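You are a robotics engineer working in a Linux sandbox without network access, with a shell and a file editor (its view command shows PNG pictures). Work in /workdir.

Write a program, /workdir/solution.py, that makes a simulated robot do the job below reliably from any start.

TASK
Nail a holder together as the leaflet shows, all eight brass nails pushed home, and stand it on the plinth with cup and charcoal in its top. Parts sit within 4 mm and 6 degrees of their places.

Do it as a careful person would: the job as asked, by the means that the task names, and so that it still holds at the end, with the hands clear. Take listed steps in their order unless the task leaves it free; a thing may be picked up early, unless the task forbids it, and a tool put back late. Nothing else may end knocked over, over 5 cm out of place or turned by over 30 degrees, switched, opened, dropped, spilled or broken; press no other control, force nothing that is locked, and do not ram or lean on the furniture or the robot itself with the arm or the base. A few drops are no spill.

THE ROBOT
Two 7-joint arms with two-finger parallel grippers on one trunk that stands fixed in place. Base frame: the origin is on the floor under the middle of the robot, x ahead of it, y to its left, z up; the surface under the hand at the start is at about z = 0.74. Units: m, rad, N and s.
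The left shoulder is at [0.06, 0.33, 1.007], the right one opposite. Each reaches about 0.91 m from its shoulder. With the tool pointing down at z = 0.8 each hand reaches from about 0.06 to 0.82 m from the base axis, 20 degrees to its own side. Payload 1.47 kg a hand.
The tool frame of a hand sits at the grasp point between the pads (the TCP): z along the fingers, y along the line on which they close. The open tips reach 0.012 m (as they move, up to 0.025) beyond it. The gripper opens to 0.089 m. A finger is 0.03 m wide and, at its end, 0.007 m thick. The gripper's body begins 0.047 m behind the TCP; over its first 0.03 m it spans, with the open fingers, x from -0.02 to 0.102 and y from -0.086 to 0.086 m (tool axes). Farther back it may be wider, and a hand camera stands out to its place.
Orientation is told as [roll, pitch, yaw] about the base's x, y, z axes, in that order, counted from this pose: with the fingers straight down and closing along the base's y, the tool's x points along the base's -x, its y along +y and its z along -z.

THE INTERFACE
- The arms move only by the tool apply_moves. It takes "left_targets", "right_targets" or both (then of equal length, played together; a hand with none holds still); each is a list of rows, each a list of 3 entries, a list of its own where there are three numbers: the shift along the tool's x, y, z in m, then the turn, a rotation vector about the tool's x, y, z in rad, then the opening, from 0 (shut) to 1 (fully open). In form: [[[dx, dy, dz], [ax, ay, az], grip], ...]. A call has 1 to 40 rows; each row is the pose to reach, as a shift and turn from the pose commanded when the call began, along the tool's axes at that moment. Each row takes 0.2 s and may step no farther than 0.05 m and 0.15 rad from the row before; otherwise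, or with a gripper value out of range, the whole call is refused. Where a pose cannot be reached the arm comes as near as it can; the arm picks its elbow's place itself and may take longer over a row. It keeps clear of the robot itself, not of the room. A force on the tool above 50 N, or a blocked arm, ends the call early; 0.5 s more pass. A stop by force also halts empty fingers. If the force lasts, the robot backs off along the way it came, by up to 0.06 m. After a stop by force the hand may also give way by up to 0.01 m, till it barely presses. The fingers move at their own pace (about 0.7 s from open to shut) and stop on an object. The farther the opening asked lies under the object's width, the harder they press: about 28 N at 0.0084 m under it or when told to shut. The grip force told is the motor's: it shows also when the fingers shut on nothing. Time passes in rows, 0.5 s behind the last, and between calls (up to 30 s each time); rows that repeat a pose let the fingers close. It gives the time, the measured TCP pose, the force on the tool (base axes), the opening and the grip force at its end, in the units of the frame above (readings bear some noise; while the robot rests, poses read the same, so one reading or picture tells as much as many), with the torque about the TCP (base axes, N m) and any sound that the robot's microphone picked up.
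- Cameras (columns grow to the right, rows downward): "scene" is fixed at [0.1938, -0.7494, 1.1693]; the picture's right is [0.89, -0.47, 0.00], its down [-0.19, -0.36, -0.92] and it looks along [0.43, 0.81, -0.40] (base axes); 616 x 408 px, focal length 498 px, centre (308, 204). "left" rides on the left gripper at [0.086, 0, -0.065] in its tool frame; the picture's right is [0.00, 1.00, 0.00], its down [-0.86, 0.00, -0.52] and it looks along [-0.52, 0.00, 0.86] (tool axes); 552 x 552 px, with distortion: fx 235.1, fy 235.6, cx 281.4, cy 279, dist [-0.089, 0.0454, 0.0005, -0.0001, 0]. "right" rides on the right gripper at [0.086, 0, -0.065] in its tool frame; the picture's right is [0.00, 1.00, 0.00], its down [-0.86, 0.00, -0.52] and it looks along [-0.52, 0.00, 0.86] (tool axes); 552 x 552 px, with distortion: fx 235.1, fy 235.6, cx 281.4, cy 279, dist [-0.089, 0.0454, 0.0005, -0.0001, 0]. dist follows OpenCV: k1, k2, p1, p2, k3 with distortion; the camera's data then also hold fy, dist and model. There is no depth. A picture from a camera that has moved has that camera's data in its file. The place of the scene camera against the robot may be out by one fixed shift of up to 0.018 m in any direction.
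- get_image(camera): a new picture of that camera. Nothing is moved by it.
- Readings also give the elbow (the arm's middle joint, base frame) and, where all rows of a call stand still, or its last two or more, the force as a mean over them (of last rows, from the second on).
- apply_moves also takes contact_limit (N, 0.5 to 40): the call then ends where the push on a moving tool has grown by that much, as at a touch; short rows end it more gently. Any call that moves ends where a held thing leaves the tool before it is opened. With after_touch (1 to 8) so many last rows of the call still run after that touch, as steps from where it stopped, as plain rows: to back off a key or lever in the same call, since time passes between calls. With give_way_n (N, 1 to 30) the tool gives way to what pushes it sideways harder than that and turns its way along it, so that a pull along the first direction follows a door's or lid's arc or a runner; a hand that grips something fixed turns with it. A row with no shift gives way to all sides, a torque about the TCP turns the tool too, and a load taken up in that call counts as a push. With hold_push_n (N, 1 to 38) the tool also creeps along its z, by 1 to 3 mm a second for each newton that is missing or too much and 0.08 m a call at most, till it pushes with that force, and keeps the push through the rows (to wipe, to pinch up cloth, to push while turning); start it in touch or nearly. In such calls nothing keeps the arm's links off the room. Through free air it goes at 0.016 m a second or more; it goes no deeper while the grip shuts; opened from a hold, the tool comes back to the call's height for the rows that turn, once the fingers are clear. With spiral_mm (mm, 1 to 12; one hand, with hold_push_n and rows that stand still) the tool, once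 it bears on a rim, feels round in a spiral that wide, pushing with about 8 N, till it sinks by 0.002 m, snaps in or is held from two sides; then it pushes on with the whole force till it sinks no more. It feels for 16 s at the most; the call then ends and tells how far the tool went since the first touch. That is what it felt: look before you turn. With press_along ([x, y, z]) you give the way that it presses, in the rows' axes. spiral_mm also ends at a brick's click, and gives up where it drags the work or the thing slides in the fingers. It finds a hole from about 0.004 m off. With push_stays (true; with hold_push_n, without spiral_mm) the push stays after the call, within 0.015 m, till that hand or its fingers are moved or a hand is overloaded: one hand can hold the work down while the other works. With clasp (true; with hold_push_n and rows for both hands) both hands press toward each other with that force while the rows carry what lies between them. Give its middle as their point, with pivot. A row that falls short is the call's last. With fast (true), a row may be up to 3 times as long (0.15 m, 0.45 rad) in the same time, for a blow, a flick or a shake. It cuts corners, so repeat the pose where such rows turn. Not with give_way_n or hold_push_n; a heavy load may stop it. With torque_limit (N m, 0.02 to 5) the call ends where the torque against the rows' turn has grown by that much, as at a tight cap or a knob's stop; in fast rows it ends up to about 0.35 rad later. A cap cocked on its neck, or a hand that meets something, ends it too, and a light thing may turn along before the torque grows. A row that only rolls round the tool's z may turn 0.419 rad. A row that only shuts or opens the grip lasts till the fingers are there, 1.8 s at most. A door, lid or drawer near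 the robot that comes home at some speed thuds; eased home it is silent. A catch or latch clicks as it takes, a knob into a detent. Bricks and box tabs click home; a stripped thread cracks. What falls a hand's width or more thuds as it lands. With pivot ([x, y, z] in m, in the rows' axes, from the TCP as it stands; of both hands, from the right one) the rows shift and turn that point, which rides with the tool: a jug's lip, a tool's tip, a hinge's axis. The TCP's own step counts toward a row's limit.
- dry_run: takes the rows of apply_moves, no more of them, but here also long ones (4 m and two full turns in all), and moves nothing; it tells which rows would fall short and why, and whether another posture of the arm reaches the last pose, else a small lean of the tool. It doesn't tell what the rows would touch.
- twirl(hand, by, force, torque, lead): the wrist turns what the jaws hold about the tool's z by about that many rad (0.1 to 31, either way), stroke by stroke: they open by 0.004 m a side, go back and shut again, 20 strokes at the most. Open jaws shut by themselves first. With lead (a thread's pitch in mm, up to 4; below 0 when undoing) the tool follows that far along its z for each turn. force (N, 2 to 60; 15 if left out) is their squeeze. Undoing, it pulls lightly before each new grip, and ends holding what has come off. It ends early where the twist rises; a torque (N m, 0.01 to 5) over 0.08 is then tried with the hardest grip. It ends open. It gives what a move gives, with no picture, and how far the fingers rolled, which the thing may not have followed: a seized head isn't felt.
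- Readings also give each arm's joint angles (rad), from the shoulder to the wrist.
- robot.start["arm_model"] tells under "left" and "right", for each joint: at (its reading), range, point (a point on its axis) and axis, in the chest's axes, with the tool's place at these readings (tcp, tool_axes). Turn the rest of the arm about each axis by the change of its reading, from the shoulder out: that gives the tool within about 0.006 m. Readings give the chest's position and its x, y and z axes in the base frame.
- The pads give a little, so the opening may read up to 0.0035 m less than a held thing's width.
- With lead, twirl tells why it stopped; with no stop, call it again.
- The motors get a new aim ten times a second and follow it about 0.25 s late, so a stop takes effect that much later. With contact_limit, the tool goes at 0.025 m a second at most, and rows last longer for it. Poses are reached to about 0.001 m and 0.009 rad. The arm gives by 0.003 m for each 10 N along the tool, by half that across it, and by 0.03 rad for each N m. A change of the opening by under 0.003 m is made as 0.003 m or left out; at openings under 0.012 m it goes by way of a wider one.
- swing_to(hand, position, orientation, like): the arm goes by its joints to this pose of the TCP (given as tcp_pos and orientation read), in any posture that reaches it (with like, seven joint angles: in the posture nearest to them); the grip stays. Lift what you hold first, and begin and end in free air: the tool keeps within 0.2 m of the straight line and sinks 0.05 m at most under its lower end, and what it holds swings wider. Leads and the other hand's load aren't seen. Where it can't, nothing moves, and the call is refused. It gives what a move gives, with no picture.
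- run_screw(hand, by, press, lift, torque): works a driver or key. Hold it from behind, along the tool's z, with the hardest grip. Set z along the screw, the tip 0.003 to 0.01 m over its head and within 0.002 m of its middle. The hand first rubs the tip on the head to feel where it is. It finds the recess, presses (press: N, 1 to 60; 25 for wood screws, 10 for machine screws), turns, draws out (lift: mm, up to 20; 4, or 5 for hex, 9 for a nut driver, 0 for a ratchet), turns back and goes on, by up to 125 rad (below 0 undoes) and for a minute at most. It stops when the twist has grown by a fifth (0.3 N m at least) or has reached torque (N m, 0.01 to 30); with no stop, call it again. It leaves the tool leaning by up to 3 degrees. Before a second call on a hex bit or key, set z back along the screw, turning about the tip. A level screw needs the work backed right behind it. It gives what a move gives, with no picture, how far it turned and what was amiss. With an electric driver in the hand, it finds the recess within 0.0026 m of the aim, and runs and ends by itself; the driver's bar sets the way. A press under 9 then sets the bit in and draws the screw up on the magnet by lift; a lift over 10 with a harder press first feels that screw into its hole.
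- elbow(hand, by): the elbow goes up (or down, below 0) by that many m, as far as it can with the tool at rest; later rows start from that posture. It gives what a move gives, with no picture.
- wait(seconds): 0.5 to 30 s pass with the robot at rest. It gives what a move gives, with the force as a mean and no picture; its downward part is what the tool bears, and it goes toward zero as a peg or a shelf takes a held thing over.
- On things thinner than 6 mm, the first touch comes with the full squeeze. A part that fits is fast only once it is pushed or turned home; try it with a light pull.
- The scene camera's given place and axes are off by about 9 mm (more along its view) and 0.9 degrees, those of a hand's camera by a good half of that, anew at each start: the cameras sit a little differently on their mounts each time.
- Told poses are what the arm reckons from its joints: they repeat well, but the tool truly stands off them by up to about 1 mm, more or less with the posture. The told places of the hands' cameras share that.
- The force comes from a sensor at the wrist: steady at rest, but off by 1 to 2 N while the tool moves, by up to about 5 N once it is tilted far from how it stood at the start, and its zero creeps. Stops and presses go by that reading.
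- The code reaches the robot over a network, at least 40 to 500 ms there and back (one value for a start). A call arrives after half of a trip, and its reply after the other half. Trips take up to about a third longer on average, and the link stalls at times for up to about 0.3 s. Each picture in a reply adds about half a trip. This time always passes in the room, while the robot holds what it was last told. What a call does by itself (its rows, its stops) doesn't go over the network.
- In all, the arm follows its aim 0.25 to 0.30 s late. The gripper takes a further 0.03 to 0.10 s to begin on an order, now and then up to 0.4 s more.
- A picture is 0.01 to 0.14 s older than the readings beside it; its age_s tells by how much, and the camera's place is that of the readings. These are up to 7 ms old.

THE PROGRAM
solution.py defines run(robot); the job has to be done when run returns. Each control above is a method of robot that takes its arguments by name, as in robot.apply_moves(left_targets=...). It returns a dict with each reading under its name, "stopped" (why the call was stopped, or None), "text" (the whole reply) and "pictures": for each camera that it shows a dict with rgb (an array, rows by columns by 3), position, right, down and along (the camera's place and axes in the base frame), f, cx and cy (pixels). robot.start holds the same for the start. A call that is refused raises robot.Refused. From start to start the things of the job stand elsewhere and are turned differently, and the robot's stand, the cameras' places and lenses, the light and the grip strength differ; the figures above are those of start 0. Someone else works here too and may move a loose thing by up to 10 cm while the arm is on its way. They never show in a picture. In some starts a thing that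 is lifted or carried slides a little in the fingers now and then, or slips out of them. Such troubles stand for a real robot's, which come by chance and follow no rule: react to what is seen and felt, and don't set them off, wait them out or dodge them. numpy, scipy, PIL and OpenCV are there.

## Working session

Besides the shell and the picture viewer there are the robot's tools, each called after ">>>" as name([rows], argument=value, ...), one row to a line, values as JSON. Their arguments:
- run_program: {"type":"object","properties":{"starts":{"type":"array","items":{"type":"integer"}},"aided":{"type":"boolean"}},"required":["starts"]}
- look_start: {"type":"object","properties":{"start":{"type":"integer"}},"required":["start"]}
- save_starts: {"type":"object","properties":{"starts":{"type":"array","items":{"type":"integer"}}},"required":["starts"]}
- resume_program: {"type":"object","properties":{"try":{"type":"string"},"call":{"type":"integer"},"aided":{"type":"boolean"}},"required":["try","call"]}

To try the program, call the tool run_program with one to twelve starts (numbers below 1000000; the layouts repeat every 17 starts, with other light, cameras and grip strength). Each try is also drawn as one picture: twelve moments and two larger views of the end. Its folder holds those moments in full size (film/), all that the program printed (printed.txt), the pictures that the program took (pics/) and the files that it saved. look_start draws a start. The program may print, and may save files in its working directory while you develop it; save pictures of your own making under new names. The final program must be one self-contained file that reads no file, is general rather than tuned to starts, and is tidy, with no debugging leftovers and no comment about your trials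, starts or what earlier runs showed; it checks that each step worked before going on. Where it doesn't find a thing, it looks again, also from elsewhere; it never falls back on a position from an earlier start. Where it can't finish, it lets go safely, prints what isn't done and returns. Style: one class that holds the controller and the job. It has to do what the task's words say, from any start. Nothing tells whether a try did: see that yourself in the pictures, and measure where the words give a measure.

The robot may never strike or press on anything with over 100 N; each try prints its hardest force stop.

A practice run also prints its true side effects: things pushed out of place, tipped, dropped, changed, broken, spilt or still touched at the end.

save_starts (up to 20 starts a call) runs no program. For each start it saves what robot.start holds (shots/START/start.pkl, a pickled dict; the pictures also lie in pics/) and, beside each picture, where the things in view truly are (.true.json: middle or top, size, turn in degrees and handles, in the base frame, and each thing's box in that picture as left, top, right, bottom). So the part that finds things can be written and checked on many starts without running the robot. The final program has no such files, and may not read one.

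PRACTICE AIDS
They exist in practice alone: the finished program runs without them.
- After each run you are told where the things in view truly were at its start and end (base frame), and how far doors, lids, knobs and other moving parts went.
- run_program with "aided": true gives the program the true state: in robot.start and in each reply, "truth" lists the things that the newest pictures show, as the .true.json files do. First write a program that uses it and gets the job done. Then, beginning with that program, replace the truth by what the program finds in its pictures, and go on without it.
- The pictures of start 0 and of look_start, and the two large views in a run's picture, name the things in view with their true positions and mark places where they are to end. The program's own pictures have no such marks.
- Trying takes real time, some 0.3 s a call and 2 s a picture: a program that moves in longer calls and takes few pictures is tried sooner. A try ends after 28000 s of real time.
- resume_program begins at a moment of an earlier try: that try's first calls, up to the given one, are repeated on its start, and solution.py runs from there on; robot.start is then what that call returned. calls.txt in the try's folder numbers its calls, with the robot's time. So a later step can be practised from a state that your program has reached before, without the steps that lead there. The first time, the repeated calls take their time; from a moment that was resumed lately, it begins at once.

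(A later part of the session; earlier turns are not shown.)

```bash
cd /workdir && cat src/g_find.py src/h_handle.py
```

```text
    # Finding

    def find_jig(self):
        view = self.picture(LEFT)
        for point in ((0.55, 0.1), (0.65, 0.25), (0.45, -0.05), None):
            guess = search([view], JIG, shift(z=TABLE_TOP), (0.3, -0.3), (0.9, 0.45), np.arange(-30, 31, 2) * DEG, 1, 4 * MM)[0][1]
            if jig_in(view, guess, 0.02, np.arange(-2, 3) * DEG)[1] > 0.45:
                return guess
            if point:
                view = self.look(LEFT, np.r_[point, TABLE_TOP], 0.42, 0)
        raise Trouble("the jig isn't to be seen")

    def survey(self):
        """Looks the table over, calibrates both cameras on the jig and finds the things."""
        jig = self.find_jig()
        self.note("jig", JIG, jig)
        self.note("borders", BORDERS, jig)
        self.note("unseen", union(box((-300, 400), (-600, 600), (0, 90)), moved(LEAFLET, shift(0.1))), jig)
        views = {LEFT: [], RIGHT: []}
        for hand, x, y, distance, yaw in SURVEY:
            views[hand].append(self.look(hand, carry(jig, [x, y, 0.02]), distance, yaw * DEG))
        for hand in (RIGHT, LEFT):
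            nearest = sorted(views[hand], key=lambda view: norm(view.camera[:2, 3] - jig[:2, 3]))[:4]
            jig, agreement, self.correction[hand] = calibrated(nearest, jig)
            self.log("calibrated", hand, agreement, jig, self.correction[hand])  #dev
            if agreement < 0.5:
                raise Trouble(f"the {hand} camera can't be calibrated on the jig")
            for view in views[hand]:
                view.camera = view.told @ self.correction[hand]
                view.free = free_of_hand(view, 2.5 * MM)
        del self.things["unseen"]
        self.note("jig", JIG, jig)
        self.note("borders", BORDERS, jig)
        views = views[LEFT] + views[RIGHT]
        foot = search(views, LEAFLET, shift(z=TABLE_TOP), carry(jig, [0.05, -0.2, 0]), carry(jig, [0.25, 0.2, 0]),
                      heading(jig) + np.arange(-10, 11, 2) * DEG, 1, 5 * MM)[0][1]
        self.note("leaflet", LEAFLET, fit_pose(views, LEAFLET, foot, LYING, solids_at(JIG, jig))[0])
        for name in ("keyhole panel 1", "keyhole panel 2", "side panel 1", "side panel 2", "plinth", "nail block", "cup", "charcoal"):
            if not self.locate(name, views, *(jig[:2, 3] + TABLE)):
                raise Trouble(f"the {name} isn't to be seen")
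        for name, shape, panel in (("rack", RACK, "keyhole panel"), ("slotted block", SLOTTED_BLOCK, "side panel")):
            first, second = self.things[panel + " 1"].pose, self.things[panel + " 2"].pose
            self.note(name, shape, shift(*(first[:2, 3] + second[:2, 3]) / 2, TABLE_TOP) @ turn(z=heading(first)))
        self.locate_nails(views, *(jig[:2, 3] + TABLE))

    def locate(self, name, views, low, high):
        """Searches the views for a thing that rests between two corners. Tells whether it is there."""
        kind, others = KINDS[name.rstrip(" 12")], self.others(name, "rack", "slotted block")
        best = 0.2
        for rest in kind.rests:
            for score, pose in search(views, kind.shape, shift(z=TABLE_TOP) @ rest, low, high, kind.yaws, 10):
                if score * 0.95 > best:
                    pose, agreement, _ = fit_pose(views, kind.shape, pose, LYING, solids_of(others), (4, 2, 1.5))
                    core = carry(pose, 0.7 * kind.shape.corners + 0.3 * kind.shape.corners.mean(0))
                    if score * agreement > best and gaps(core, others).min() > 0:
                        best = score * agreement
                        self.note(name, kind.shape, pose)
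        self.log("located", name, best, self.things[name].pose if best > 0.2 else None)  #dev
        return best > 0.2

    def locate_nails(self, views, low, high):
        """Adds the nails that the views show between two corners to those that are known."""
        solids = solids_of(item for item in self.others("table") if item.shape is not NAIL)
        for plainness, spot in brass_spots(views, solids, low, high, TABLE_TOP + HEAD_RADIUS)[:12]:
            if plainness > 0.09 and gaps(spot[None], self.loose_nails())[0] > 3 * MM:
                pose, like = lying_nail(views, spot, solids)
                self.log("nail", plainness, like, pose)  #dev
                if like * plainness > 0.085:
                    self.nails_seen += 1
                    self.note(f"nail {self.nails_seen}", NAIL, pose)
        return bool(self.loose_nails())

    def sweep(self):
        """Views of the whole table, from the hands that are free."""
        views = []
        for hand, x, y, distance, yaw in SURVEY:
            with contextlib.suppress(Trouble):
                point = carry(self.things["jig"].pose, [x, y, 0.02])
                views += [] if self.load[hand] else [self.look(hand, point, distance, yaw * DEG + self.chance.normal(0, 0.3))]
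        return views

    def find_again(self, item):
        """Looks for a lost thing round the place where it last was, then all over the table."""
        point, corners = np.r_[item.pose[:2, 3], TABLE_TOP], self.things["jig"].pose[:2, 3] + TABLE
        hand = min(OTHER, key=lambda hand: norm(point - self.arm[hand].point[0]) + bool(self.load[hand]))
        self.set_fingers(hand, WIDE_OPEN)
        views = [self.look(hand, point, 0.26, yaw * DEG) for yaw in (270, 180, 90)]
        if not self.locate(item.name, views, point[:2] - 0.15, point[:2] + 0.15) and not self.locate(item.name, self.sweep(), *corners):
            raise Trouble(f"the {item.name} isn't to be seen")

    # Choosing hands and grips

    def ways(self, item, poses, grips):
        """The ways in which a hand can hold a thing at any of the (cost, pose) pairs, the best first."""
        ways, others = [], self.others(item.name, "table")
        for grip in grips:
            tools = [pose @ grip.tool for _, pose in poses]
            possible = clearance(tools, grip.opening, [self.things["table"]]) > -MM
            if not possible.any() or clearance([grip.tool], grip.opening, [thing("", item.shape, np.eye(4))])[0] < -MM:
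                continue
            for (cost, pose), tool, room in itertools.compress(zip(poses, tools, clearance(tools, grip.opening, others)), possible):
                for hand in OTHER if room > 0.3 * MM else ():
                    total = cost + grip.cost + squeeze(room) + self.plan(hand, [shift(z=0.07) @ tool, tool], haste=0)[0]
                    if total < np.inf:
                        ways.append(SimpleNamespace(cost=total, hand=hand, grip=grip, pose=pose))
        return sorted(ways, key=lambda way: way.cost)

    def rough_grips(self, item):
        """Grips that only serve to shift a thing. For a nail they are bred to fit in where it lies."""
        if item.shape is not NAIL:
            return item.kind.rough

        def fault(numbers):
            if (abs(numbers) > (360, 13, 50, 15)).any():
                return np.inf
            grip = rough_nail_grip(*numbers)
            tool = item.pose @ grip.tool
            beyond = min(overreach(arm, tool) for arm in self.arm.values()) + 0.02
            return grip.cost + squeeze(clearance([tool], grip.opening, near)[0]) + 100 * max(beyond, 0)

        near = [other for other in self.others(item.name, "table") if gaps(item.pose[None, :3, 3], [other])[0] < 0.1 or other.size > 0.1]
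        kept = sorted(self.chance.uniform(-1, 1, (700, 4)) * (180, 12, 40, 12), key=fault)[:40]
        for scale in (1, 0.7, 0.5, 0.35, 0.25):
            kept = [min([numbers, *(numbers + self.chance.normal(0, scale, (10, 4)) * (12, 3, 8, 4))], key=fault) for numbers in kept]
        return [rough_nail_grip(*numbers) for numbers in sorted(kept, key=fault)[:16]]

    def choose(self, item, targets, grips, passing=4):
        """The best way to pick a thing up and the way to hold it at a target: the same grip, or two that allow a handover."""
        def judge(pair):
            pick, put = pair
            if pick.hand == put.hand:
                return 0, None
            giver = hand_at(pick.grip.tool, pick.grip.opening)
            return (0 if clearance([put.grip.tool], put.grip.opening, [giver])[0] > MM else np.inf), None

        picks = [SimpleNamespace(cost=0, hand=hand, grip=item.grip) for hand in OTHER if self.load[hand] is item]
        grips = grips + [pick.grip for pick in picks]
        picks = picks or self.ways(item, [(0, item.pose @ twin) for twin in item.kind.twins], grips)
        puts = self.ways(item, targets, grips) if picks else []
        return cheapest([(pick.cost + put.cost + (0 if pick.hand == put.hand else passing), (pick, put)) for pick in picks for put in puts
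                         if pick.hand != put.hand or pick.grip is put.grip], judge)[1]

    def meeting(self, giver, grip):
        """Where a hand best holds out its load for its partner to take it with a grip."""
        taker, load, jig = OTHER[giver], self.load[giver], self.things["jig"].pose
        relative = load.pose @ grip.tool
        across = unit(relative[:3, 2] - [0, 0, 1]) * np.sign(self.arm[giver].point[0, 1])
        upright = placed(np.eye(4), -carry(relative, [0, 0, 0.02]))
        upright = turn_between(across, [0, 1, 0]) @ upright
        options = []
        for x, y, z, yaw, roll, pitch in itertools.product((-0.14, -0.06, -0.22), (-0.08, 0.02), (0.1, 0.16, 0.22, 0.28),
                                                           both_ways(25), both_ways(25), range(0, 360, 30)):
            pose = shift(jig[0, 3] + x, y, TABLE_TOP + z) @ turn(z=yaw * DEG) @ turn(x=roll * DEG) @ turn(y=pitch * DEG) @ upright
            pointing = pose[:3, 2] + (pose @ relative)[:3, 2]
            options.append((6 * abs(x + 0.12) + 5 * z + (abs(yaw) + abs(roll)) / 60 + norm(pointing) - pointing @ [0.4, 0, -0.9], pose))

        def judge(pose):
            taking = [pose @ relative @ shift(z=-0.06), pose @ relative]
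            if min(clearance([pose], load.width, self.others(), load)[0], clearance(taking, grip.opening, self.others()).min()) < 0.04:
                return np.inf, None
            return self.plan(giver, [pose, pose @ shift(z=-0.05)], haste=0.01)[0] + self.plan(taker, taking, haste=0.01)[0] - 1, None

        cost, pose, _ = cheapest(options, judge)
        if cost == np.inf:
            raise Trouble(f"the hands can't meet to pass the {load.name}")
        return pose
```

```bash
cd /workdir && cat src/i_carry.py src/j_work.py; cat dev/x_all.py dev/hooks.py dev/build.py dev/lib.py
```

```text
    # Taking, passing and putting

    def refit(self, item, views, spread, frame=None):
        """Corrects a thing's pose from the views. Tells whether they show it there."""
        loads = [self.held(hand) for hand, load in self.load.items() if load and load.name != item.name]
        around = solids_of(self.others(item.name, "table") + loads)
        if item.shape is NAIL:
            patches = [patch_of(view, carry(item.pose, NAIL_BALLS[:, :3]), 11 * MM, grown(around, MM)) for view in views]
            steps = itertools.product(*[both_ways(3 * MM, 6 * MM) if far > 5 * MM else [0] for far in spread[:3]])
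            guesses = [nudged(item.pose, [*step, 0, 0, 0], frame) for step in steps]
            pose, agreement = fit_nail(patches, guesses, spread, frame)
        else:
            guesses = [nudged(item.pose, [x * MM, 0, 0, 0, 0, 0], item.pose if frame is None else frame) for x in (0, -8, 8)]
            pose, agreement, _ = max((fit_pose(views, item.shape, guess, spread, around, (8, 5, 3, 2, 1.5), frame) for guess in guesses),
                                     key=lambda fit: fit[1])
        self.log("refit", item.name, agreement, pose, "by", (pose[:3, 3] - item.pose[:3, 3]) / MM, rotvec(pose @ inverse(item.pose)) / DEG)  #dev
        if agreement > 0.45:
            item.pose = pose
        return agreement > 0.45

    def confirm(self, item, views, spread):
        if not self.refit(item, views, spread):
            item.lost = True
            raise Trouble(f"the {item.name} isn't where it was")

    def held(self, hand):
        load = self.load[hand]
        return thing(load.name, load.shape, self.measured(hand) @ load.pose)

    def measure_load(self, hand, views, spread):
        item = self.held(hand)
        if not self.refit(item, views, spread, self.measured(hand) @ shift(z=0.02)):
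            raise Trouble(f"the {item.name} isn't to be seen in the {hand} hand")
        self.load[hand].pose = inverse(self.measured(hand)) @ item.pose

    def reach(self, hand, tool, force=5, slack=2.5 * MM):
        """Feels its way to a pose, and goes back if it meets something before."""
        start = self.aim[hand]
        if not self.move(hand, tool, 6 * MM, contact_limit=force) and not close(self.aim[hand], tool, slack, 0.05):
            self.move(hand, start)
            raise Trouble(f"the {hand} hand met something")

    def grasp(self, hand, item, grip):
        width = self.set_fingers(hand, grip.width - 9 * MM)
        if width < grip.width - 4.5 * MM:
            self.set_fingers(hand, grip.opening)
            raise Trouble(f"the {hand} hand missed the {item.name}")
        pose = inverse(self.measured(hand)) @ item.pose @ grip.tool
        load = self.load[hand] = thing(item.name, item.shape, shift(pose[0, 3], 0, pose[2, 3]) @ inverse(grip.tool))
        load.width, load.grip = width, grip

    def let_go(self, hand):
        load, self.load[hand] = self.load[hand], None
        self.set_fingers(hand, load.grip.opening)

    def take(self, item, way):
        hand, grip = way.hand, way.grip
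        item.pose = way.pose
        tool = item.pose @ grip.tool
        self.set_fingers(hand, WIDE_OPEN)
        hover = self.above(hand, tool, 0.04)
        self.make_way(OTHER[hand], hover, tool)
        self.travel(hand, hover, tool)
        self.confirm(item, [self.picture(hand)], LYING)
        tool = item.pose @ grip.tool
        self.opening[hand] = grip.opening
        self.move(hand, placed(tool, np.r_[tool[:2, 3], hover[2, 3]]))
        self.reach(hand, tool)
        self.grasp(hand, item, grip)
        del self.things[item.name]
        self.move(hand, self.above(hand, tool, 0.04), contact_limit=15)

    def hand_over(self, giver, grip):
        taker, load = OTHER[giver], self.load[giver]
        pose = self.meeting(giver, grip)
        back = grip.tool @ shift(z=-0.02 - 0.45 * load.size)
        self.set_fingers(taker, grip.opening)
        self.make_way(taker, pose)
        self.travel(giver, pose, pose @ shift(z=-0.05))
        item = self.held(giver)
        self.travel(taker, item.pose @ back @ shift(x=-0.05, z=-0.03), item.pose @ grip.tool)
        views = [self.picture(taker)]
        self.move(taker, item.pose @ back)
        self.measure_load(giver, views + [self.picture(taker)], [0.01] * 3 + [0] * 3 if item.shape is NAIL else LOOSE)
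        item = self.held(giver)
        self.move(taker, item.pose @ back)
        self.reach(taker, item.pose @ grip.tool)
        self.grasp(taker, item, grip)
        self.let_go(giver)
        self.move(giver, pose @ shift(z=-0.05))

    def fetch(self, item, targets):
        """Gets a thing into a hand so that it can be brought to one of the (cost, pose) targets. Gives the hand and that pose."""
        for _ in range(3):
            ways = self.choose(item, targets, item.kind.grips)
            if ways:
                pick, put = ways
                self.log("fetch", item.name, pick.hand, pick.cost, put.hand, put.cost, put.pose @ put.grip.tool @ DOWN)  #dev
                if not self.load[pick.hand]:
                    self.take(item, pick)
                if put.hand != pick.hand:
                    self.hand_over(pick.hand, put.grip)
                return put.hand, put.pose
            item = self.set_aside(item)
        raise Trouble(f"there is no way to hold the {item.name}")

    def set_aside(self, item):
        """Lays a thing on a free part of the table that is easy to reach."""
        jig = self.things["jig"].pose
        spots = carry(jig, at_height(ground_grid(TABLE[0] + 0.04, TABLE[1] - 0.04, 0.01), 0.005)).reshape(-1, 3)
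        room = gaps(spots, self.others(item.name, "table")) - min(item.size, 0.08)
        costs = np.where(room > 0.015, 15 * norm(spots[:, :2] - (0.42, -0.08)) + 150 * np.maximum(0.04 - room, 0), np.inf)
        targets = []
        while len(targets) < 32 and costs.min() < np.inf:
            spot = spots[costs.argmin()]
            targets += [(costs.min(), shift(*spot[:2], TABLE_TOP) @ turn(z=yaw * DEG) @ item.kind.rests[-1]) for yaw in range(0, 360, 45)]
            costs[norm(spots - spot) < 0.07] = np.inf
        ways = self.choose(item, targets, self.rough_grips(item) if item.name in self.things else [], np.inf)
        if not ways:
            raise Trouble(f"there is no way to shift the {item.name}")
        pick, put = ways
        self.log("aside", item.name, pick.hand, pick.cost, put.cost, put.pose)  #dev
        if not self.load[pick.hand]:
            self.take(item, pick)
        tool = put.pose @ inverse(self.load[put.hand].pose)
        hover = self.above(put.hand, tool, 0.03)
        self.make_way(OTHER[put.hand], hover, tool)
        self.travel(put.hand, hover, tool)
        return self.set_down(put.hand, tool, 5)

    def set_down(self, hand, tool, force):
        load = self.load[hand]
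        self.reach(hand, shift(z=-MM) @ tool, force, 4 * MM)
        item = self.note(load.name, load.shape, tool @ load.pose)
        self.let_go(hand)
        self.move(hand, self.above(hand, tool, 0.05))
        self.set_fingers(hand, WIDE_OPEN)
        return item

    def put(self, hand, base, place):
        load = self.load[hand]
        tool = base.pose @ place @ inverse(load.pose)
        hover = self.above(hand, tool, 0.02)
        self.watch(OTHER[hand], (base.pose @ place)[:3, 3] + (0, 0, 0.04), 0.2, hover, tool)
        self.travel(hand, hover, tool)
        views = [self.picture(hand), self.picture(OTHER[hand])]
        item = self.held(hand)
        if base.kind:
            self.confirm(base, views, LYING)
        around = solids_of(self.others(base.name) + [item])
        seen = [fit_pose([view], base.shape, base.pose, SLIGHT, around) for view in views]
        self.log("base", *[x for s in seen for x in (s[1], inverse(base.pose) @ s[0])])  #dev
        views[1].camera = seen[0][0] @ inverse(seen[1][0]) @ views[1].camera
        self.measure_load(hand, views, PINCHED if load.width < 0.02 else SPANNED)
        tool = seen[0][0] @ place @ inverse(load.pose)
        self.move(hand, placed(tool, np.r_[tool[:2, 3], hover[2, 3] - 5 * MM]))
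        item = self.set_down(hand, tool, 12)
        self.confirm(item, [self.picture(hand), self.picture(OTHER[hand])], LOOSE)

    def place(self, name, base, *places):
        """Brings a thing to any of its places on a base."""
        base = self.things[base]
        item = self.things.get(name) or self.load[LEFT] or self.load[RIGHT]
        hand, target = self.fetch(item, [(0, base.pose @ place) for place in places])
        place = inverse(base.pose) @ target
        self.put(hand, base, place)
        self.log("sits", name, *apart(self.things[name].pose, base.pose @ place))  #dev
        if not close(self.things[name].pose, base.pose @ place, 3 * MM, 4 * DEG):
            raise Trouble(f"the {name} doesn't sit in its place")

    # Nailing

    def set_nail(self, mouth):
        """Sticks a nail into a hole, whose pose has z into the wood. Gives the hand and the hole as it has seen it."""
        if not (self.load[LEFT] or self.load[RIGHT] or self.loose_nails()):
            if not self.locate_nails(self.sweep(), *(self.things["jig"].pose[:2, 3] + TABLE)):
                raise Trouble("no more nails are to be seen")
        nail = self.load[LEFT] or self.load[RIGHT] or min(self.loose_nails(), key=lambda item: (
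            gaps(carry(item.pose, [[-0.03, 0, 0]]), self.others(item.name, "table"))[0] + self.chance.uniform(0, 0.02)))
        hand, target = self.fetch(nail, [(1.5 * abs(np.cos(yaw)), mouth @ turn(z=yaw) @ shift(z=-7 * MM)) for yaw in np.arange(0, 360, 30) * DEG])
        load, mouth = self.load[hand], placed(target, mouth[:3, 3])

        def at(depth):
            return mouth @ shift(z=depth * MM - NAIL_LENGTH) @ inverse(load.pose)

        self.watch(OTHER[hand], mouth[:3, 3], 0.12, at(-8), at(16))
        self.travel(hand, at(-25), at(16))
        self.reach(hand, at(-8))
        views = [self.picture(hand), self.picture(OTHER[hand])]
        (hole, darkness), (other, more) = [hole_in(view, mouth) for view in views]
        self.log("hole", (hole - mouth[:3, 3]) / MM, darkness, (other - mouth[:3, 3]) / MM, more)  #dev
        if darkness < 0.05:
            raise Trouble("a nail hole isn't to be seen")
        views[1].camera, mouth = shift(*hole - other) @ views[1].camera, placed(mouth, hole)
        self.measure_load(hand, views, [0.01, 0.002, 0.01, 0.02, 0.2, 0])
        self.log("in hand", load.pose)  #dev
        self.move(hand, at(-5))
        if not self.move(hand, at(5), 10 * MM, 0.7 * MM, contact_limit=3) and not close(self.aim[hand], at(5), 2.5 * MM, 0.05):
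            self.move(hand, at(-25))
            raise Trouble("a nail missed its hole")
        self.move(hand, at(19), 14 * MM, 0.8 * MM, contact_limit=16)
        self.log("pushed to", (inverse(mouth) @ self.held(hand).pose)[:3, 3] / MM + (0, 0, 20), self.force(hand))  #dev
        if not close(self.measured(hand), at(17), 7 * MM, 0.05):
            self.move(hand, at(-25))
            raise Trouble("a nail doesn't go into the side panel")
        self.let_go(hand)
        return hand, placed(turn_between(self.aim[hand][:3, 2], mouth[:3, 2]) @ self.aim[hand], hole)

    def push_home(self, hand, mouth):
        """Presses on a nail with the shut finger tips till its head lies on the wood."""
        def at(height):
            return mouth @ shift(z=-height * MM - tip_reach(0))

        self.move(hand, at(19))
        self.set_fingers(hand, 0)
        self.move(hand, at(-22), 37 * MM, contact_limit=36)
        height = -(inverse(at(0)) @ self.measured(hand))[2, 3]
        self.log("pressed to", height / MM, self.force(hand))  #dev
        self.move(hand, at(30))
        self.set_fingers(hand, 0.03)  #dev
        self.picture(hand)  #dev
        self.log("TRUE", [(t['centre'], t['tilt'], t['foot_top_z']) for t in self.robot.truth or [] if 'dome' in t['name'] and norm(t['centre'] - mouth[:3, 3]) < 0.02], mouth[:3, 3])  #dev
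        if not MM < height < 2 * HEAD_HALF + 2 * MM:
            raise Trouble("a nail doesn't go home")

    def nail_on(self, name):
        for hole in HOLES:
            self.persist(self.push_home, *self.persist(self.set_nail, self.things[name].pose @ shift(*hole) @ OVER))
            self.save("nailed")  #dev

    def join(self, name, panel, *parts):
        """Takes a nailed panel and the parts under it as one thing from now on."""
        self.note(name, KINDS[name].shape, self.things.pop(panel).pose @ inverse(FACE_PLACE))
        for part in parts:
            del self.things[part]

    # The job

    def recover(self):
        """Gets the hands into free air and finds what is lost."""
        for hand in OTHER:
            if clearance([self.aim[hand]], self.width(hand), self.others(), self.load[hand])[0] < 10 * MM:
                self.move(hand, self.above(hand, self.aim[hand], 0.02), contact_limit=15)
        for item in [item for item in self.things.values() if item.lost]:
            if item.shape is NAIL:
                del self.things[item.name]
            else:
                self.find_again(item)

    def persist(self, step, *arguments, tries=5):
        """Does a step, and again as long as it runs into trouble."""
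        for left in reversed(range(tries)):
            try:
                if left < tries - 1:
                    self.recover()
                return step(*arguments)
            except Trouble:
                self.log("TROUBLE", sys.exc_info()[1])  #dev
                if not left:
                    raise

    def steps(self):
        half = turn(z=np.pi)
        return [("find the things", self.survey),
                ("stand the first side panel in bay A", self.place, "side panel 1", "jig", BAY_A @ SIDE_PLACES[1]),
                ("stand the second side panel in bay A", self.place, "side panel 2", "jig", BAY_A @ SIDE_PLACES[0]),
                ("lay the first keyhole panel on", self.place, "keyhole panel 1", "jig", BAY_A @ FACE_PLACE),
                ("nail the first keyhole panel", self.nail_on, "keyhole panel 1"),
                ("", self.join, "trough", "keyhole panel 1", "side panel 1", "side panel 2"),
                ("turn it over into bay B", self.place, "trough", "jig", BAY_B @ OVER),
                ("lay the second keyhole panel on", self.place, "keyhole panel 2", "jig", BAY_B @ FACE_PLACE),
                ("nail the second keyhole panel", self.nail_on, "keyhole panel 2"),
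                ("", self.join, "holder", "keyhole panel 2", "trough"),
                ("stand the holder on the plinth", self.place, "holder", "plinth", ON_PLINTH, half @ ON_PLINTH),
                ("hang the cup in the holder", self.place, "cup", "holder", CUP_PLACE, CUP_PLACE @ half),
                ("lay the charcoal in the cup", self.place, "charcoal", "cup", shift(z=MM), shift(z=MM) @ half)]
def run(robot):
    self=_job(robot)
    try:
        self.done=getattr(self,'done',0)
        for name,step,*a in self.steps()[self.done:]:
            self.log('=== STEP',name)
            self.persist(step,*a,tries=1 if step==self.nail_on else 4); self.done+=1; self.save('after '+name)
        print('ALL DONE')
    except Trouble as e: print('FAILED',name,e)
    except Exception: print(name,_tb.format_exc()[-500:])
    print('real',round(_time.time()-_T0),'cpu',round(_time.process_time()))


import warnings; warnings.simplefilter('ignore')
import pickle as _pk, time as _time, sys, traceback as _tb
np.set_printoptions(suppress=True, linewidth=250)
_LOG = open('log.txt', 'w'); _T0 = _time.time(); _N = [0]
def _fmt(a):
    if isinstance(a, np.ndarray):
        if a.shape == (4, 4): return '<%s %s>' % (_fmt((a[:3, 3] / MM).round(1)), _fmt((Rotation.from_matrix(a[:3, :3]).as_euler('xyz') / DEG).round(1)))
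        return '[' + ' '.join('%g' % round(float(x), 4) for x in a.ravel()) + ']'
    if isinstance(a, (float, np.floating)): return '%g' % round(float(a), 4)
    return str(a)
def _log(self, *a):
    _LOG.write('#%d %.0fs ' % (getattr(self.robot, 'n', 0), self.readings['clock']) + ' '.join(_fmt(x) for x in a) + '\n'); _LOG.flush()
def _trace(self, tag, hand):
    r = self.readings; m = self.measured(hand)
    extra = [l for l in r['text'].splitlines() if not l.startswith(('left_', 'right_', 'clock', 'chest', 'left joints', 'right joints'))]
    self.log('  .', tag, hand[0], m @ DOWN, 'e', ((m[:3, 3] - self.aim[hand][:3, 3]) / MM).round(1), 'F', self.force(hand), 'w', round(self.width(hand) / MM, 1), r[hand + '_finger_force'], *(['q', self.joints(hand).round(1)] if tag == 'swing' else []), *[e.replace('the force on the tool changed by as much as was asked; the commanded pose now lies on the row\'s line, as far along as the tool got', 'CONTACT') for e in extra])
def _keep(self, hand, picture, view):
    p = dict(picture); p.update(cam=hand, name=sys._getframe(2).f_code.co_name + '<' + sys._getframe(3).f_code.co_name, camera=view.camera, tool=view.tool, width=view.width, truth=self.robot.truth, call=self.robot.n, aim=dict(self.aim), widths={h: self.width(h) for h in OTHER},
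             things={k: v.pose for k, v in self.things.items()}, load={h: (l.name, l.pose) if l else None for h, l in self.load.items()})
    _pk.dump(p, open('p%03d.pkl' % _N[0], 'wb')); view.n = _N[0]; self.log('  . pic', _N[0], hand[0], p['name']); _N[0] += 1
Job.log, Job.trace, Job.keep = _log, _trace, _keep
class _Spy:
    def __init__(s, robot): s.r = robot; s.start = robot.start; s.Refused = robot.Refused; s.n = 0; s.truth = None
    def __getattr__(s, name):
        def call(**k):
            out = getattr(s.r, name)(**k)
            s.n += 1
            if name == 'get_image': s.truth = out.get('truth')
            return out
        return call
import io as _io, base64 as _b64
def _named():
    d = {k: v for k, v in globals().items() if isinstance(v, SimpleNamespace) and k.isupper()}
    for k, v in KINDS.items():
        d['kind ' + k] = v
        for i, g in enumerate(v.grips): d['grip %s %d' % (k, i)] = g
    return d
def _save(self, label):
    ids = {id(v): k for k, v in _named().items()}
    class P(_pk.Pickler):
        def persistent_id(s, o): return ids.get(id(o))
    with open('state%04d.pkl' % self.robot.n, 'wb') as f: P(f).dump({k: v for k, v in vars(self).items() if k != 'robot'})
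    self.log('=== STATE', self.robot.n, label)
def _restore(self, text, n):
    names = _named()
    class U(_pk.Unpickler):
        def persistent_load(s, k): return names[k]
    vars(self).update(U(_io.BytesIO(_b64.b64decode(text))).load()); self.robot.n = n
Job.save = _save
def _job(robot):
    if '_STATE' not in globals(): return Job(_Spy(robot))
    self = Job.__new__(Job); self.robot = _Spy(robot); _restore(self, *_STATE); return self
import glob,sys,base64
src=''.join(open(f).read() for f in sorted(glob.glob('/workdir/src/[a-z]_*.py')))
if len(sys.argv)>1 and sys.argv[1]=='final':
    src=''.join(l for l in src.splitlines(True) if not l.rstrip().endswith('#dev'))
else:
    src+=open('/workdir/dev/hooks.py').read()
    for f in sys.argv[1:]:
        if f.endswith('.pkl'): src+='_STATE = (%r, %d)\n'%(base64.b64encode(open(f,'rb').read()).decode(),int(f[-8:-4]))
        else: src+=open(f).read()
open('/workdir/solution.py','w').write(src); compile(src,'solution.py','exec'); print('built',len(src.splitlines()))
import glob,pickle,sys,time,os
for f in sorted(glob.glob('/workdir/src/[a-z]_*.py')): pass
exec(''.join(open(f).read() for f in sorted(glob.glob('/workdir/src/[a-z]_*.py'))))
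np.set_printoptions(suppress=True,linewidth=200)
def load(run): return [pickle.load(open(f,'rb')) for f in sorted(glob.glob(run+'/p[0-9]*.pkl'))]
def overlay(view,items,S=600,pad=15,gamma=0.7,others=(),window=None,spacing=2*MM):
    uv=[]; sol=sum((solids_at(s,p) for s,p in items),[])+list(others)
    for s,p in items:
        sm=edge_samples(s,spacing); i=visible_edges(view,sm,p,sol); uv.append(project(view,carry(p,sm.points[i])))
    uv=np.vstack(uv) if uv else np.zeros((0,2))
    if window is not None: c=np.array(window[:2]); h=window[2]
    elif len(uv): c=(uv.min(0)+uv.max(0))/2; h=(uv.max(0)-uv.min(0)).max()/2+pad
    else: c=np.array([276,276]); h=276
    k=S/(2*h); im=cv2.warpAffine((255*(view.rgb[:,:,::-1]/255.)**gamma).astype(np.uint8),np.array([[k,0,-(c[0]-h)*k],[0,k,-(c[1]-h)*k]]),(S,S),flags=cv2.INTER_CUBIC)
    for q in (uv-c+h)*k: cv2.circle(im,(int(q[0]*8),int(q[1]*8)),7,(255,255,0),-1,cv2.LINE_AA,3)
    return im
def sheet(ims,cols,name='tmp/m.png',labels=None):
    ims=[np.ascontiguousarray(i) for i in ims]
    if labels is not None:
        for i,l in zip(ims,labels): cv2.putText(i,str(l),(4,16),0,0.5,(0,255,255),1,cv2.LINE_AA)
    H=max(i.shape[0] for i in ims); W=max(i.shape[1] for i in ims)
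    ims=[cv2.copyMakeBorder(i,0,H-i.shape[0],0,W-i.shape[1],0) for i in ims]
    while len(ims)%cols: ims.append(np.zeros_like(ims[0]))
    cv2.imwrite('/workdir/'+name,np.vstack([np.hstack(ims[i:i+cols]) for i in range(0,len(ims),cols)]))
def shapefit(make,par,pose,views,spread,mount=None,reaches=(5,4,3,2,2,1.5,1.5),perview=False,others=(),pspread=3.0):
    names=list(par); p0=np.array([par[n] for n in names],float); n=len(names)
    base=make(**par); sm=edge_samples(base,2*MM); E=base.edges[sm.edge]
    sp=np.r_[spread,[pspread*MM]*n,[0.005]*3+[0.01]*3 if mount is not None else [1e-7]*6,([0.0003]*3+[0.001]*3)*len(views) if perview else []]
    x=np.zeros(len(sp)); cams=[v.camera.copy() for v in views]; cache={}
    def shp(x):
        key=x[6:6+n].tobytes()
        if key not in cache: cache[key]=make(**dict(zip(names,p0+x[6:6+n]/MM)))
        return cache[key]
    def pts(x):
        C=shp(x).corners; return carry(pose@nudge(x),C[E[:,0]]*(1-sm.part)+C[E[:,1]]*sm.part)
    def cam(x,k): return cams[k]@nudge(x[6+n:12+n])@(nudge(x[12+n+6*k:]) if perview else np.eye(4))
    for reach in reaches:
        P=pts(x); T=pose@nudge(x); obs=[]; sm.points=carry(inverse(T),P)
        for k,v in enumerate(views):
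            v.camera=cam(x,k); i=visible_edges(v,sm,T,solids_at(shp(x),T)+list(others))
            if len(i): obs.append((k,i)+find_edges(v,P[i],sm.along[i]@T[:3,:3].T,reach))
        def mis(x):
            P=pts(x); return np.concatenate([dot(project(views[k],P[i],cam(x,k))-f,a) for k,i,f,a,w in obs])
        w=np.concatenate([o[4] for o in obs]); x=solve(mis,w,sp,reach*0.6,x); r=mis(x)
    print('n',len(r),'score',(w*np.exp(-r*r)).mean().round(3),'med',np.median(abs(r[w>0.5])).round(3))
    for k,v in enumerate(views): v.camera=cam(x,k)
    out={k:round(float(v),2) for k,v in zip(names,p0+x[6:6+n]/MM)}; T=pose@nudge(x)
    print(out,(T[:3,3]/MM).round(1),(rotvec(T)/DEG).round(2)); 
    if mount is not None: print('mount',(x[6+n:12+n]*1000).round(2))
    return out,T
MOUNT = shift(0.0868, 0.0007, -0.0643) @ turn(y=-31.1 * DEG) @ turn(z=90 * DEG)
def survey_run(s): return sorted(glob.glob('/workdir/runs/00[567]_start%d'%s))[-1]
def all_truth(P):
    out=[]
    for p in P:
        for t in p['truth'] or []:
            if not any(t['name']==u['name'] and norm(np.array(t['centre'])-u['centre'])<0.004 for u in out): out.append(t)
    return out
def view_of(p,corr=None,margin=None):
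    v=make_view(p,inverse(p['tool'])@told_camera(p),inverse(told_camera(p))@p['camera'] if corr is None else corr,p['width'],(margin or 2.5)*MM); v.hand=p['cam']
    if 'widths' in p: o=OTHER[v.hand]; v.partner=solids_of([hand_at(p['aim'][o],p['widths'][o])])
    return v
def survey(s):
    P=load(survey_run(s)); C=pickle.load(open('/workdir/tmp/cal.pkl','rb'))[s]
    return [view_of(p,C[p['cam']][1]) for p in P],C[LEFT][0],all_truth(P)
def true_things(T,J):
    o=[('jig',JIG,J)]
    for t in T:
        c=t['centre']; B=shift(c[0],c[1],0.74); y=t.get('yaw',0)*DEG; n=t['name']
        if n=='small plinth': o.append(('plinth',PLINTH,B@turn(z=y)))
        if n=='tin cup': o.append(('cup',CUP,B@turn(z=y)))
        if n=='charcoal tablet': o.append(('charcoal',CHARCOAL,B))
        if n=='nail block': o.append(('nail block',NAIL_BLOCK,B@turn(z=y+np.pi/2)))
        if n=='slotted block': o.append(('slotted',SLOTTED_BLOCK,B@turn(z=y)))
        if n=='panel rest': o.append(('rack',RACK,B@turn(z=y+np.pi/2)))
        if n=='leaflet': o.append(('leaflet',LEAFLET,B@turn(z=y+np.pi/2)@shift(-0.0975)))
        if n=='drilled side panel': o.append(('side',SIDE_PANEL,B@turn(z=y+np.pi)@SIDE_REST))
        if n=='drilled keyhole panel': o.append(('face',FACE_PANEL,B@turn(z=y+np.pi)@FACE_REST))
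    return o
def known_solids(s,V,J,T):
    O=true_things(T,J)
    if not any(o[0]=='leaflet' for o in O):
        c=J[:2,3]; p=search(V,LEAFLET,shift(z=0.74),c+(0.05,-0.15),c+(0.25,0.15),np.arange(-10,11,2)*DEG,1,5*MM)[0][1]
        O.append(('leaflet',LEAFLET,fit_pose(V,LEAFLET,p,[0.01,0.01,0.001,0.002,0.002,0.1],solids_at(JIG,J))[0]))
    return O,sum((solids_at(o[1],o[2]) for o in O),[])
class _Fake:
    def __init__(s,n): s.start=pickle.load(open('/workdir/shots/%d/start.pkl'%n,'rb'))
def offline_job(s):
    self=Job(_Fake(s)); O=pickle.load(open('/workdir/tmp/O%d.pkl'%s,'rb')); n={}
    SH={'jig':JIG,'plinth':PLINTH,'cup':CUP,'charcoal':CHARCOAL,'nail block':NAIL_BLOCK,'slotted':SLOTTED_BLOCK,'rack':RACK,'leaflet':LEAFLET,'side':SIDE_PANEL,'face':FACE_PANEL}
    for k,p in O:
        n[k]=n.get(k,0)+1
        self.note({'side':'side panel %d'%n[k],'face':'keyhole panel %d'%n[k],'slotted':'slotted block'}.get(k,k),SH[k],p)
    self.note('borders',BORDERS,self.things['jig'].pose)
    for i,p in enumerate(pickle.load(open('/workdir/tmp/N%d.pkl'%s,'rb'))): self.note('nail %d'%(i+1),NAIL,p)
    return self
Job.log=lambda *a:None
def eul(p): return '%s %s'%((p[:3,3]/MM).round(),(Rotation.from_matrix((p@DOWN)[:3,:3]).as_euler('xyz')/DEG).round())
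```

```bash
cd /workdir && for s in 0 1 3 10 7 9; do echo "== $s"; grep -n -E "TROUBLE|REFUSED|STEP|sits|fetch" runs/013_start$s/log.txt | cut -c1-330 | awk 'NR<=22'; done
```

```text
== 0
1:#0 0s === STEP find the things
47:#25 41s === STEP stand the first side panel in bay A
48:#25 41s fetch side panel 1 left 0.0989 left 0.0235 <[583 231.7 836.2] [-0 -0 -175.6]>
50:#27 73s   . pic 13 l take<fetch
71:#43 105s sits side panel 1 0.0011 0.0098
73:#43 105s === STEP stand the second side panel in bay A
74:#43 105s fetch side panel 2 left 0.3755 left 0.0223 <[582.6 156 836.2] [-0 -0 175]>
76:#45 112s   . pic 18 l take<fetch
98:#62 141s sits side panel 2 0.0007 0.0195
100:#62 141s === STEP lay the first keyhole panel on
101:#62 141s fetch keyhole panel 1 left 0.4291 left 0.5579 <[558.1 193.9 844.6] [-0 3.5 179.7]>
104:#65 147s   . pic 23 l take<fetch
124:#80 171s sits keyhole panel 1 0.0004 0.0056
126:#80 171s === STEP nail the first keyhole panel
127:#80 171s fetch nail 4 right 0.0156 left 0.9679 <[530.9 160.6 863.2] [0.1 3.6 179.4]>
130:#83 182s   . pic 28 r take<fetch
139:#91 201s   . pic 29 l hand_over<fetch
141:#93 203s   . pic 30 l hand_over<fetch
173:#116 250s fetch nail 5 right 0.0224 left 0.9684 <[531.6 228 863.1] [0.1 3.6 179.4]>
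176:#119 260s   . pic 34 r take<fetch
185:#127 277s   . pic 35 l hand_over<fetch
187:#129 279s   . pic 36 l hand_over<fetch
== 1
1:#0 0s === STEP find the things
46:#25 44s === STEP stand the first side panel in bay A
47:#25 44s fetch side panel 1 left 0.0965 left 0.0242 <[583.2 283 836.2] [-0 -0 -175.2]>
49:#27 76s   . pic 13 l take<fetch
70:#43 111s sits side panel 1 0.0016 0.0082
72:#43 111s === STEP stand the second side panel in bay A
73:#43 111s fetch side panel 2 left 0.3644 left 0.0232 <[583.3 207.3 836.2] [-0 -0 175.3]>
75:#45 117s   . pic 18 l take<fetch
96:#61 147s sits side panel 2 0.0065 0.0075
97:#61 147s TROUBLE the side panel 2 doesn't sit in its place
98:#61 147s fetch side panel 2 left 0.3058 left 0.0232 <[583.3 207.3 836.2] [-0 -0 175.3]>
100:#63 153s   . pic 23 l take<fetch
119:#77 179s sits side panel 2 0.0084 0.1022
120:#77 179s TROUBLE the side panel 2 doesn't sit in its place
121:#77 179s fetch side panel 2 left 0.0253 left 0.0232 <[583.3 207.3 836.2] [-0 -0 175.3]>
122:#77 179s REFUSED it found no way there; nothing moved
124:#78 185s REFUSED it found no way there; nothing moved
126:#79 187s REFUSED it found no way there; nothing moved
127:#79 187s REFUSED it found no way there; nothing moved
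129:#80 189s REFUSED it found no way there; nothing moved
130:#80 189s TROUBLE the left arm finds no free way
131:#80 189s fetch side panel 2 left 0.0253 left 0.0232 <[583.3 207.3 836.2] [-0 -0 175.3]>
== 3
1:#0 0s === STEP find the things
47:#25 35s === STEP stand the first side panel in bay A
48:#25 35s fetch side panel 1 left 0.0319 left 0.0202 <[634 183.9 836.2] [-0 0 -175.3]>
50:#27 68s   . pic 13 l take<fetch
71:#43 96s sits side panel 1 0.0044 0.0064
72:#43 96s TROUBLE the side panel 1 doesn't sit in its place
73:#43 96s fetch side panel 1 left 1.9241 left 0.0202 <[634 183.9 836.2] [-0 0 -175.3]>
74:#43 96s REFUSED it found no way there; nothing moved
76:#44 98s REFUSED it found no way there; nothing moved
77:#44 98s REFUSED it found no way there; nothing moved
79:#45 99s REFUSED it found no way there; nothing moved
80:#45 99s REFUSED it found no way there; nothing moved
82:#46 100s REFUSED it found no way there; nothing moved
84:#47 102s REFUSED it found no way there; nothing moved
85:#47 102s TROUBLE the left arm finds no free way
86:#47 102s fetch side panel 1 left 1.9241 left 0.0202 <[634 183.9 836.2] [-0 0 -175.3]>
87:#47 102s REFUSED it found no way there; nothing moved
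89:#48 104s REFUSED it found no way there; nothing moved
90:#48 104s REFUSED it found no way there; nothing moved
92:#49 105s REFUSED it found no way there; nothing moved
93:#49 105s REFUSED it found no way there; nothing moved
95:#50 107s REFUSED it found no way there; nothing moved
== 10
1:#0 0s === STEP find the things
46:#25 36s === STEP stand the first side panel in bay A
47:#25 36s fetch side panel 1 left 0.0792 left 0.022 <[583.3 133.4 836.2] [-0 -0 -175.2]>
49:#27 67s   . pic 13 l take<fetch
70:#43 96s sits side panel 1 0.0006 0.0175
72:#43 96s === STEP stand the second side panel in bay A
73:#43 96s fetch side panel 2 left 0.3471 left 0.0203 <[583.3 57.7 836.2] [-0 -0 175.3]>
75:#45 101s   . pic 18 l take<fetch
96:#61 125s sits side panel 2 0.0072 0.0148
97:#61 125s TROUBLE the side panel 2 doesn't sit in its place
98:#61 125s fetch side panel 2 right 0.0202 right 0.0196 <[583.3 57.7 836.2] [0 0 -4.7]>
99:#61 125s REFUSED it found no way there; nothing moved
100:#61 125s REFUSED it found no way there; nothing moved
102:#62 131s REFUSED it found no way there; nothing moved
103:#62 131s REFUSED it found no way there; nothing moved
105:#63 135s REFUSED it found no way there; nothing moved
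106:#63 135s REFUSED it found no way there; nothing moved
107:#63 135s REFUSED it found no way there; nothing moved
108:#63 135s REFUSED it found no way there; nothing moved
110:#64 138s REFUSED it found no way there; nothing moved
111:#64 138s TROUBLE the right arm finds no free way
112:#64 138s fetch side panel 2 right 0.0202 right 0.0196 <[583.3 57.7 836.2] [0 0 -4.7]>
== 7
1:#0 0s === STEP find the things
46:#25 40s === STEP stand the first side panel in bay A
47:#25 40s fetch side panel 1 right 0.0194 right 0.0194 <[483.3 132.9 836.2] [-0 -0 -175.3]>
49:#27 73s   . pic 13 r take<fetch
71:#44 104s sits side panel 1 0.0008 0.01
73:#44 104s === STEP stand the second side panel in bay A
74:#44 104s fetch side panel 2 right 0.0207 right 0.021 <[483.2 57.2 836.2] [-0 -0 175.2]>
77:#47 112s   . pic 18 r take<fetch
97:#62 138s sits side panel 2 0.0003 0.0199
99:#62 138s === STEP lay the first keyhole panel on
100:#62 138s fetch keyhole panel 1 left 0.0457 left 0.5021 <[458.5 95.1 844.6] [-0 3.5 180]>
103:#65 144s   . pic 23 l take<fetch
123:#80 168s sits keyhole panel 1 0.0006 0.006
125:#80 168s === STEP nail the first keyhole panel
126:#80 168s fetch nail 4 right 1.2802 left 0.9739 <[431.6 61.3 863.1] [-0.2 -3.7 -0.2]>
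127:#80 168s TROUBLE the right arm finds no free way
128:#80 168s fetch nail 4 right 1.2802 left 0.9739 <[431.6 61.3 863.1] [-0.2 -3.7 -0.2]>
129:#80 168s TROUBLE the right arm finds no free way
130:#80 168s fetch nail 5 right 0.3443 left 0.9739 <[431.6 61.3 863.1] [-0.2 -3.7 -0.2]>
132:#82 194s   . pic 28 r take<fetch
141:#90 215s   . pic 29 l hand_over<fetch
143:#92 217s   . pic 30 l hand_over<fetch
== 9
1:#0 0s === STEP find the things
46:#25 40s === STEP stand the first side panel in bay A
47:#25 40s fetch side panel 1 left 0.4418 left 0.0265 <[533.2 183.2 836.2] [-0 -0 -175.1]>
49:#27 73s   . pic 13 l take<fetch
70:#43 103s sits side panel 1 0.0005 0.0218
72:#43 103s === STEP stand the second side panel in bay A
73:#43 103s fetch side panel 2 right 0.5401 right 0.5462 <[529.1 107.9 837.7] [-0 10 175.4]>
74:#43 103s TROUBLE the right arm finds no free way
75:#43 103s fetch side panel 2 right 0.5401 right 0.5462 <[529.1 107.9 837.7] [-0 10 175.4]>
76:#43 103s TROUBLE the right arm finds no free way
77:#43 103s fetch side panel 2 right 0.5401 right 0.5462 <[529.1 107.9 837.7] [-0 10 175.4]>
78:#43 103s TROUBLE the right arm finds no free way
79:#43 103s fetch side panel 2 right 0.5401 right 0.5462 <[529.1 107.9 837.7] [-0 10 175.4]>
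80:#43 103s TROUBLE the right arm finds no free way
```

```bash
cd /workdir && sed -n 60,100p runs/013_start3/log.txt | cut -c1-250; echo; tail -40 runs/013_start0/log.txt | cut -c1-250; tail -20 runs/013_start3/calls.txt | cut -c1-300
```

```text
#36 86s   . pic 15 r put<place
#36 86s base 0.8062 <[0 -0 -0.2] [0 -0 0.1]> 0.3081 <[-1.7 -0.9 0.4] [0 0 -0.1]>
#36 86s refit side panel 1 0.7056 <[633.7 183.7 889.3] [0.1 -0.2 4.7]> by [-0.1498 -0.007 -2.5995] [0.0015 -0.0187 -0]
#37 87s   . move l <[633.8 183.7 922.1] [-0.1 0.2 -175.2]> e [0.3 -0 0.4] F [0 0.2 -0.7] w 7.7 28.4
#38 92s   . move l <[632.9 183.7 838.7] [-0.1 0.2 -175.2]> e [-0.6 -0 0.6] F [-0.1 0.1 -0.6] w 7.7 27.6
#39 93s   . move l <[632.9 183.7 838.7] [-0.1 0.2 -175.2]> e [-0.6 -0 0.6] F [0.2 0 -0.3] w 24.1 0
#40 94s   . move l <[633.4 182.8 889.9] [-0.1 0.2 -175.3]> e [-0.1 -0.9 0.8] F [-0.1 0.1 -0.3] w 24.1 0
#41 96s   . move l <[633.1 183.6 889.8] [-0.1 0.3 -175.2]> e [-0.4 -0.1 0.7] F [-0.1 0.1 -0.5] w 88.6 0.2
#42 96s   . pic 16 l put<place
#43 96s   . pic 17 r put<place
#43 96s refit side panel 1 0.8363 <[632.1 182.9 798.2] [-0.3 0.1 4.6]> by [-1.7189 -0.8552 -3.7077] [-0.3567 0.0339 -0.2768]
#43 96s sits side panel 1 0.0044 0.0064
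#43 96s TROUBLE the side panel 1 doesn't sit in its place
#43 96s fetch side panel 1 left 1.9241 left 0.0202 <[634 183.9 836.2] [-0 0 -175.3]>
#43 96s REFUSED it found no way there; nothing moved
#44 98s   . swing l <[632.7 183.4 931.4] [0 0.3 -175.3]> e [0 -0.1 0.3] F [0.2 0.1 0.1] w 88.6 0.1 q [0.2 0.4 0.1 1.6 -0 1.1 0.4]
#44 98s REFUSED it found no way there; nothing moved
#44 98s REFUSED it found no way there; nothing moved
#45 99s   . swing l <[633.3 183.2 952.1] [0.3 0.1 -175.2]> e [0.2 0.3 0.5] F [0.5 0.5 -0.3] w 88.6 0.1 q [0.2 0.4 0 1.5 -0 1.2 0.3]
#45 99s REFUSED it found no way there; nothing moved
#45 99s REFUSED it found no way there; nothing moved
#46 100s   . swing l <[634.4 183.2 961.6] [0.3 0 -175.2]> e [-0.3 -0 -0.6] F [-0.2 -0.1 -0.3] w 88.6 0 q [0.2 0.4 0 1.5 -0 1.2 0.3]
#46 100s REFUSED it found no way there; nothing moved
#47 102s   . swing l <[595.2 193.1 972.7] [0.3 0.2 -175.2]> e [-0.7 -0.1 0.5] F [0 0 -0.1] w 88.6 0.2 q [0.2 0.3 0 1.7 0 1.2 0.3]
#47 102s REFUSED it found no way there; nothing moved
#47 102s TROUBLE the left arm finds no free way
#47 102s fetch side panel 1 left 1.9241 left 0.0202 <[634 183.9 836.2] [-0 0 -175.3]>
#47 102s REFUSED it found no way there; nothing moved
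#48 104s   . swing l <[616.3 188.1 973.5] [0.2 -0.1 -175.2]> e [0.1 0.1 0.1] F [-0.2 0.2 -0.5] w 88.6 0 q [0.2 0.3 0 1.6 -0 1.2 0.3]
#48 104s REFUSED it found no way there; nothing moved
#48 104s REFUSED it found no way there; nothing moved
#49 105s   . swing l <[627.3 185.7 973.7] [0.3 0 -175.2]> e [0.3 0.2 0.4] F [-0.1 0.1 -0.6] w 88.6 0.1 q [0.2 0.4 0 1.5 -0 1.2 0.3]
#49 105s REFUSED it found no way there; nothing moved
#49 105s REFUSED it found no way there; nothing moved
#50 107s   . swing l <[632.6 184.2 972.6] [0.3 0 -175.2]> e [0 0.1 -0.4] F [-0.1 0.3 -0.2] w 88.6 0.1 q [0.2 0.4 0 1.5 -0 1.2 0.3]
#50 107s REFUSED it found no way there; nothing moved
#51 108s   . swing l <[593 194 983.1] [0.3 0.1 -175.2]> e [-0.8 -0 0.1] F [0 0.3 -0.4] w 88.6 0 q [0.2 0.3 0 1.7 0 1.2 0.3]
#51 108s REFUSED it found no way there; nothing moved
#51 108s TROUBLE the left arm finds no free way
#51 108s fetch side panel 1 left 1.9241 left 0.0202 <[634 183.9 836.2] [-0 0 -175.3]>
#51 108s REFUSED it found no way there; nothing moved

#239 531s REFUSED it found no way there; nothing moved
#240 533s   . swing l <[522.9 215.9 988.7] [0.3 0.7 179.6]> e [0.2 0.2 0.1] F [-0.2 0.3 -0.9] w 88.7 0 q [0.2 0 0 2 0 1.1 0.2]
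#240 533s REFUSED it found no way there; nothing moved
#240 533s REFUSED it found no way there; nothing moved
#241 535s   . swing l <[543.8 203.3 977.7] [0.6 0.1 179.6]> e [-0.3 -0.3 0.1] F [-0.1 0.2 -0.7] w 88.7 0 q [0.2 0.1 0 1.9 0 1.1 0.2]
#241 535s REFUSED it found no way there; nothing moved
#241 535s TROUBLE the left arm finds no free way
#241 535s fetch trough left 0.0251 right 0.019 <[581.8 6 830.2] [-0 -0 175]>
#241 535s REFUSED it found no way there; nothing moved
#242 540s   . swing l <[515.4 207.4 981.6] [0.4 0.3 179.7]> e [-0.2 0.2 0.3] F [0.1 0.1 -0.6] w 88.7 0.1 q [0.2 -0 0 2 0 1.1 0.3]
#242 540s REFUSED it found no way there; nothing moved
#242 540s REFUSED it found no way there; nothing moved
#243 542s   . swing l <[540.5 198.6 975] [0.4 0.2 179.7]> e [0.5 -0.3 0.4] F [0 0.5 -0.8] w 88.7 0.1 q [0.2 0.1 0 1.9 0 1.1 0.3]
#243 542s REFUSED it found no way there; nothing moved
#243 542s REFUSED it found no way there; nothing moved
#244 545s   . swing l <[513.5 204.8 980.5] [0.5 0.3 179.7]> e [-0.2 -0.3 0.4] F [-0.1 0.2 -0.6] w 88.7 0 q [0.2 -0 0 2 0 1.1 0.3]
#244 545s REFUSED it found no way there; nothing moved
#244 545s TROUBLE the left arm finds no free way
#244 545s fetch trough left 0.0251 right 0.019 <[581.8 6 830.2] [-0 -0 175]>
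#244 545s REFUSED it found no way there; nothing moved
#245 549s   . swing l <[539.6 197.8 974.3] [0.5 0.2 179.7]> e [0.5 -0.2 0.2] F [-0.2 0.3 -0.7] w 88.7 0 q [0.2 0.1 0 1.9 0 1.1 0.3]
#245 549s REFUSED it found no way there; nothing moved
#245 549s REFUSED it found no way there; nothing moved
#246 551s   . swing l <[513.4 204.9 979.8] [0.5 0 179.6]> e [0.2 -0.1 0.2] F [0.1 0.1 -0.5] w 88.7 0.1 q [0.2 -0 0 2 0 1.1 0.3]
#246 551s REFUSED it found no way there; nothing moved
#246 551s REFUSED it found no way there; nothing moved
#247 553s   . swing l <[539.6 198.1 973.5] [0.5 -0.1 179.6]> e [0.5 -0.4 0] F [0 0.2 -0.6] w 88.7 0.1 q [0.2 0.1 0 1.9 0 1.1 0.3]
#247 553s REFUSED it found no way there; nothing moved
#247 553s TROUBLE the left arm finds no free way
#247 553s fetch trough left 0.0251 right 0.019 <[581.8 6 830.2] [-0 -0 175]>
#247 553s REFUSED it found no way there; nothing moved
#248 559s   . swing l <[513.3 205.6 979.7] [0.7 -0.2 179.7]> e [-0 0.3 0.5] F [-0.1 0.2 -0.5] w 88.7 0 q [0.2 -0 0 2 0 1.1 0.2]
#248 559s REFUSED it found no way there; nothing moved
#248 559s REFUSED it found no way there; nothing moved
#249 561s   . swing l <[539.6 198.1 974] [0.7 -0.2 179.6]> e [0.5 -0.3 0.4] F [0 0.2 -0.4] w 88.7 0 q [0.2 0.1 0 1.9 0 1.1 0.3]
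#249 561s REFUSED it found no way there; nothing moved
#249 561s REFUSED it found no way there; nothing moved
#250 563s   . swing l <[512.8 205.8 979.9] [0.7 -0.1 179.6]> e [-0.2 0.4 0.3] F [0 0.3 -0.7] w 88.7 0.1 q [0.2 -0 0 2 0 1.1 0.2]
#250 563s REFUSED it found no way there; nothing moved
#250 563s TROUBLE the left arm finds no free way
36 85.9 s get_image
37 87.2 s apply_moves
38 91.9 s apply_moves
39 92.9 s apply_moves
40 94.2 s apply_moves
41 95.6 s apply_moves
42 95.7 s get_image
43 95.8 s get_image
44 98.3 s swing_to
45 99.4 s swing_to
46 100.5 s swing_to
47 101.7 s swing_to
48 104.1 s swing_to
49 105.4 s swing_to
50 106.6 s swing_to
51 107.7 s swing_to
52 110.2 s swing_to
53 111.6 s swing_to
54 112.6 s swing_to
55 113.8 s swing_to
```

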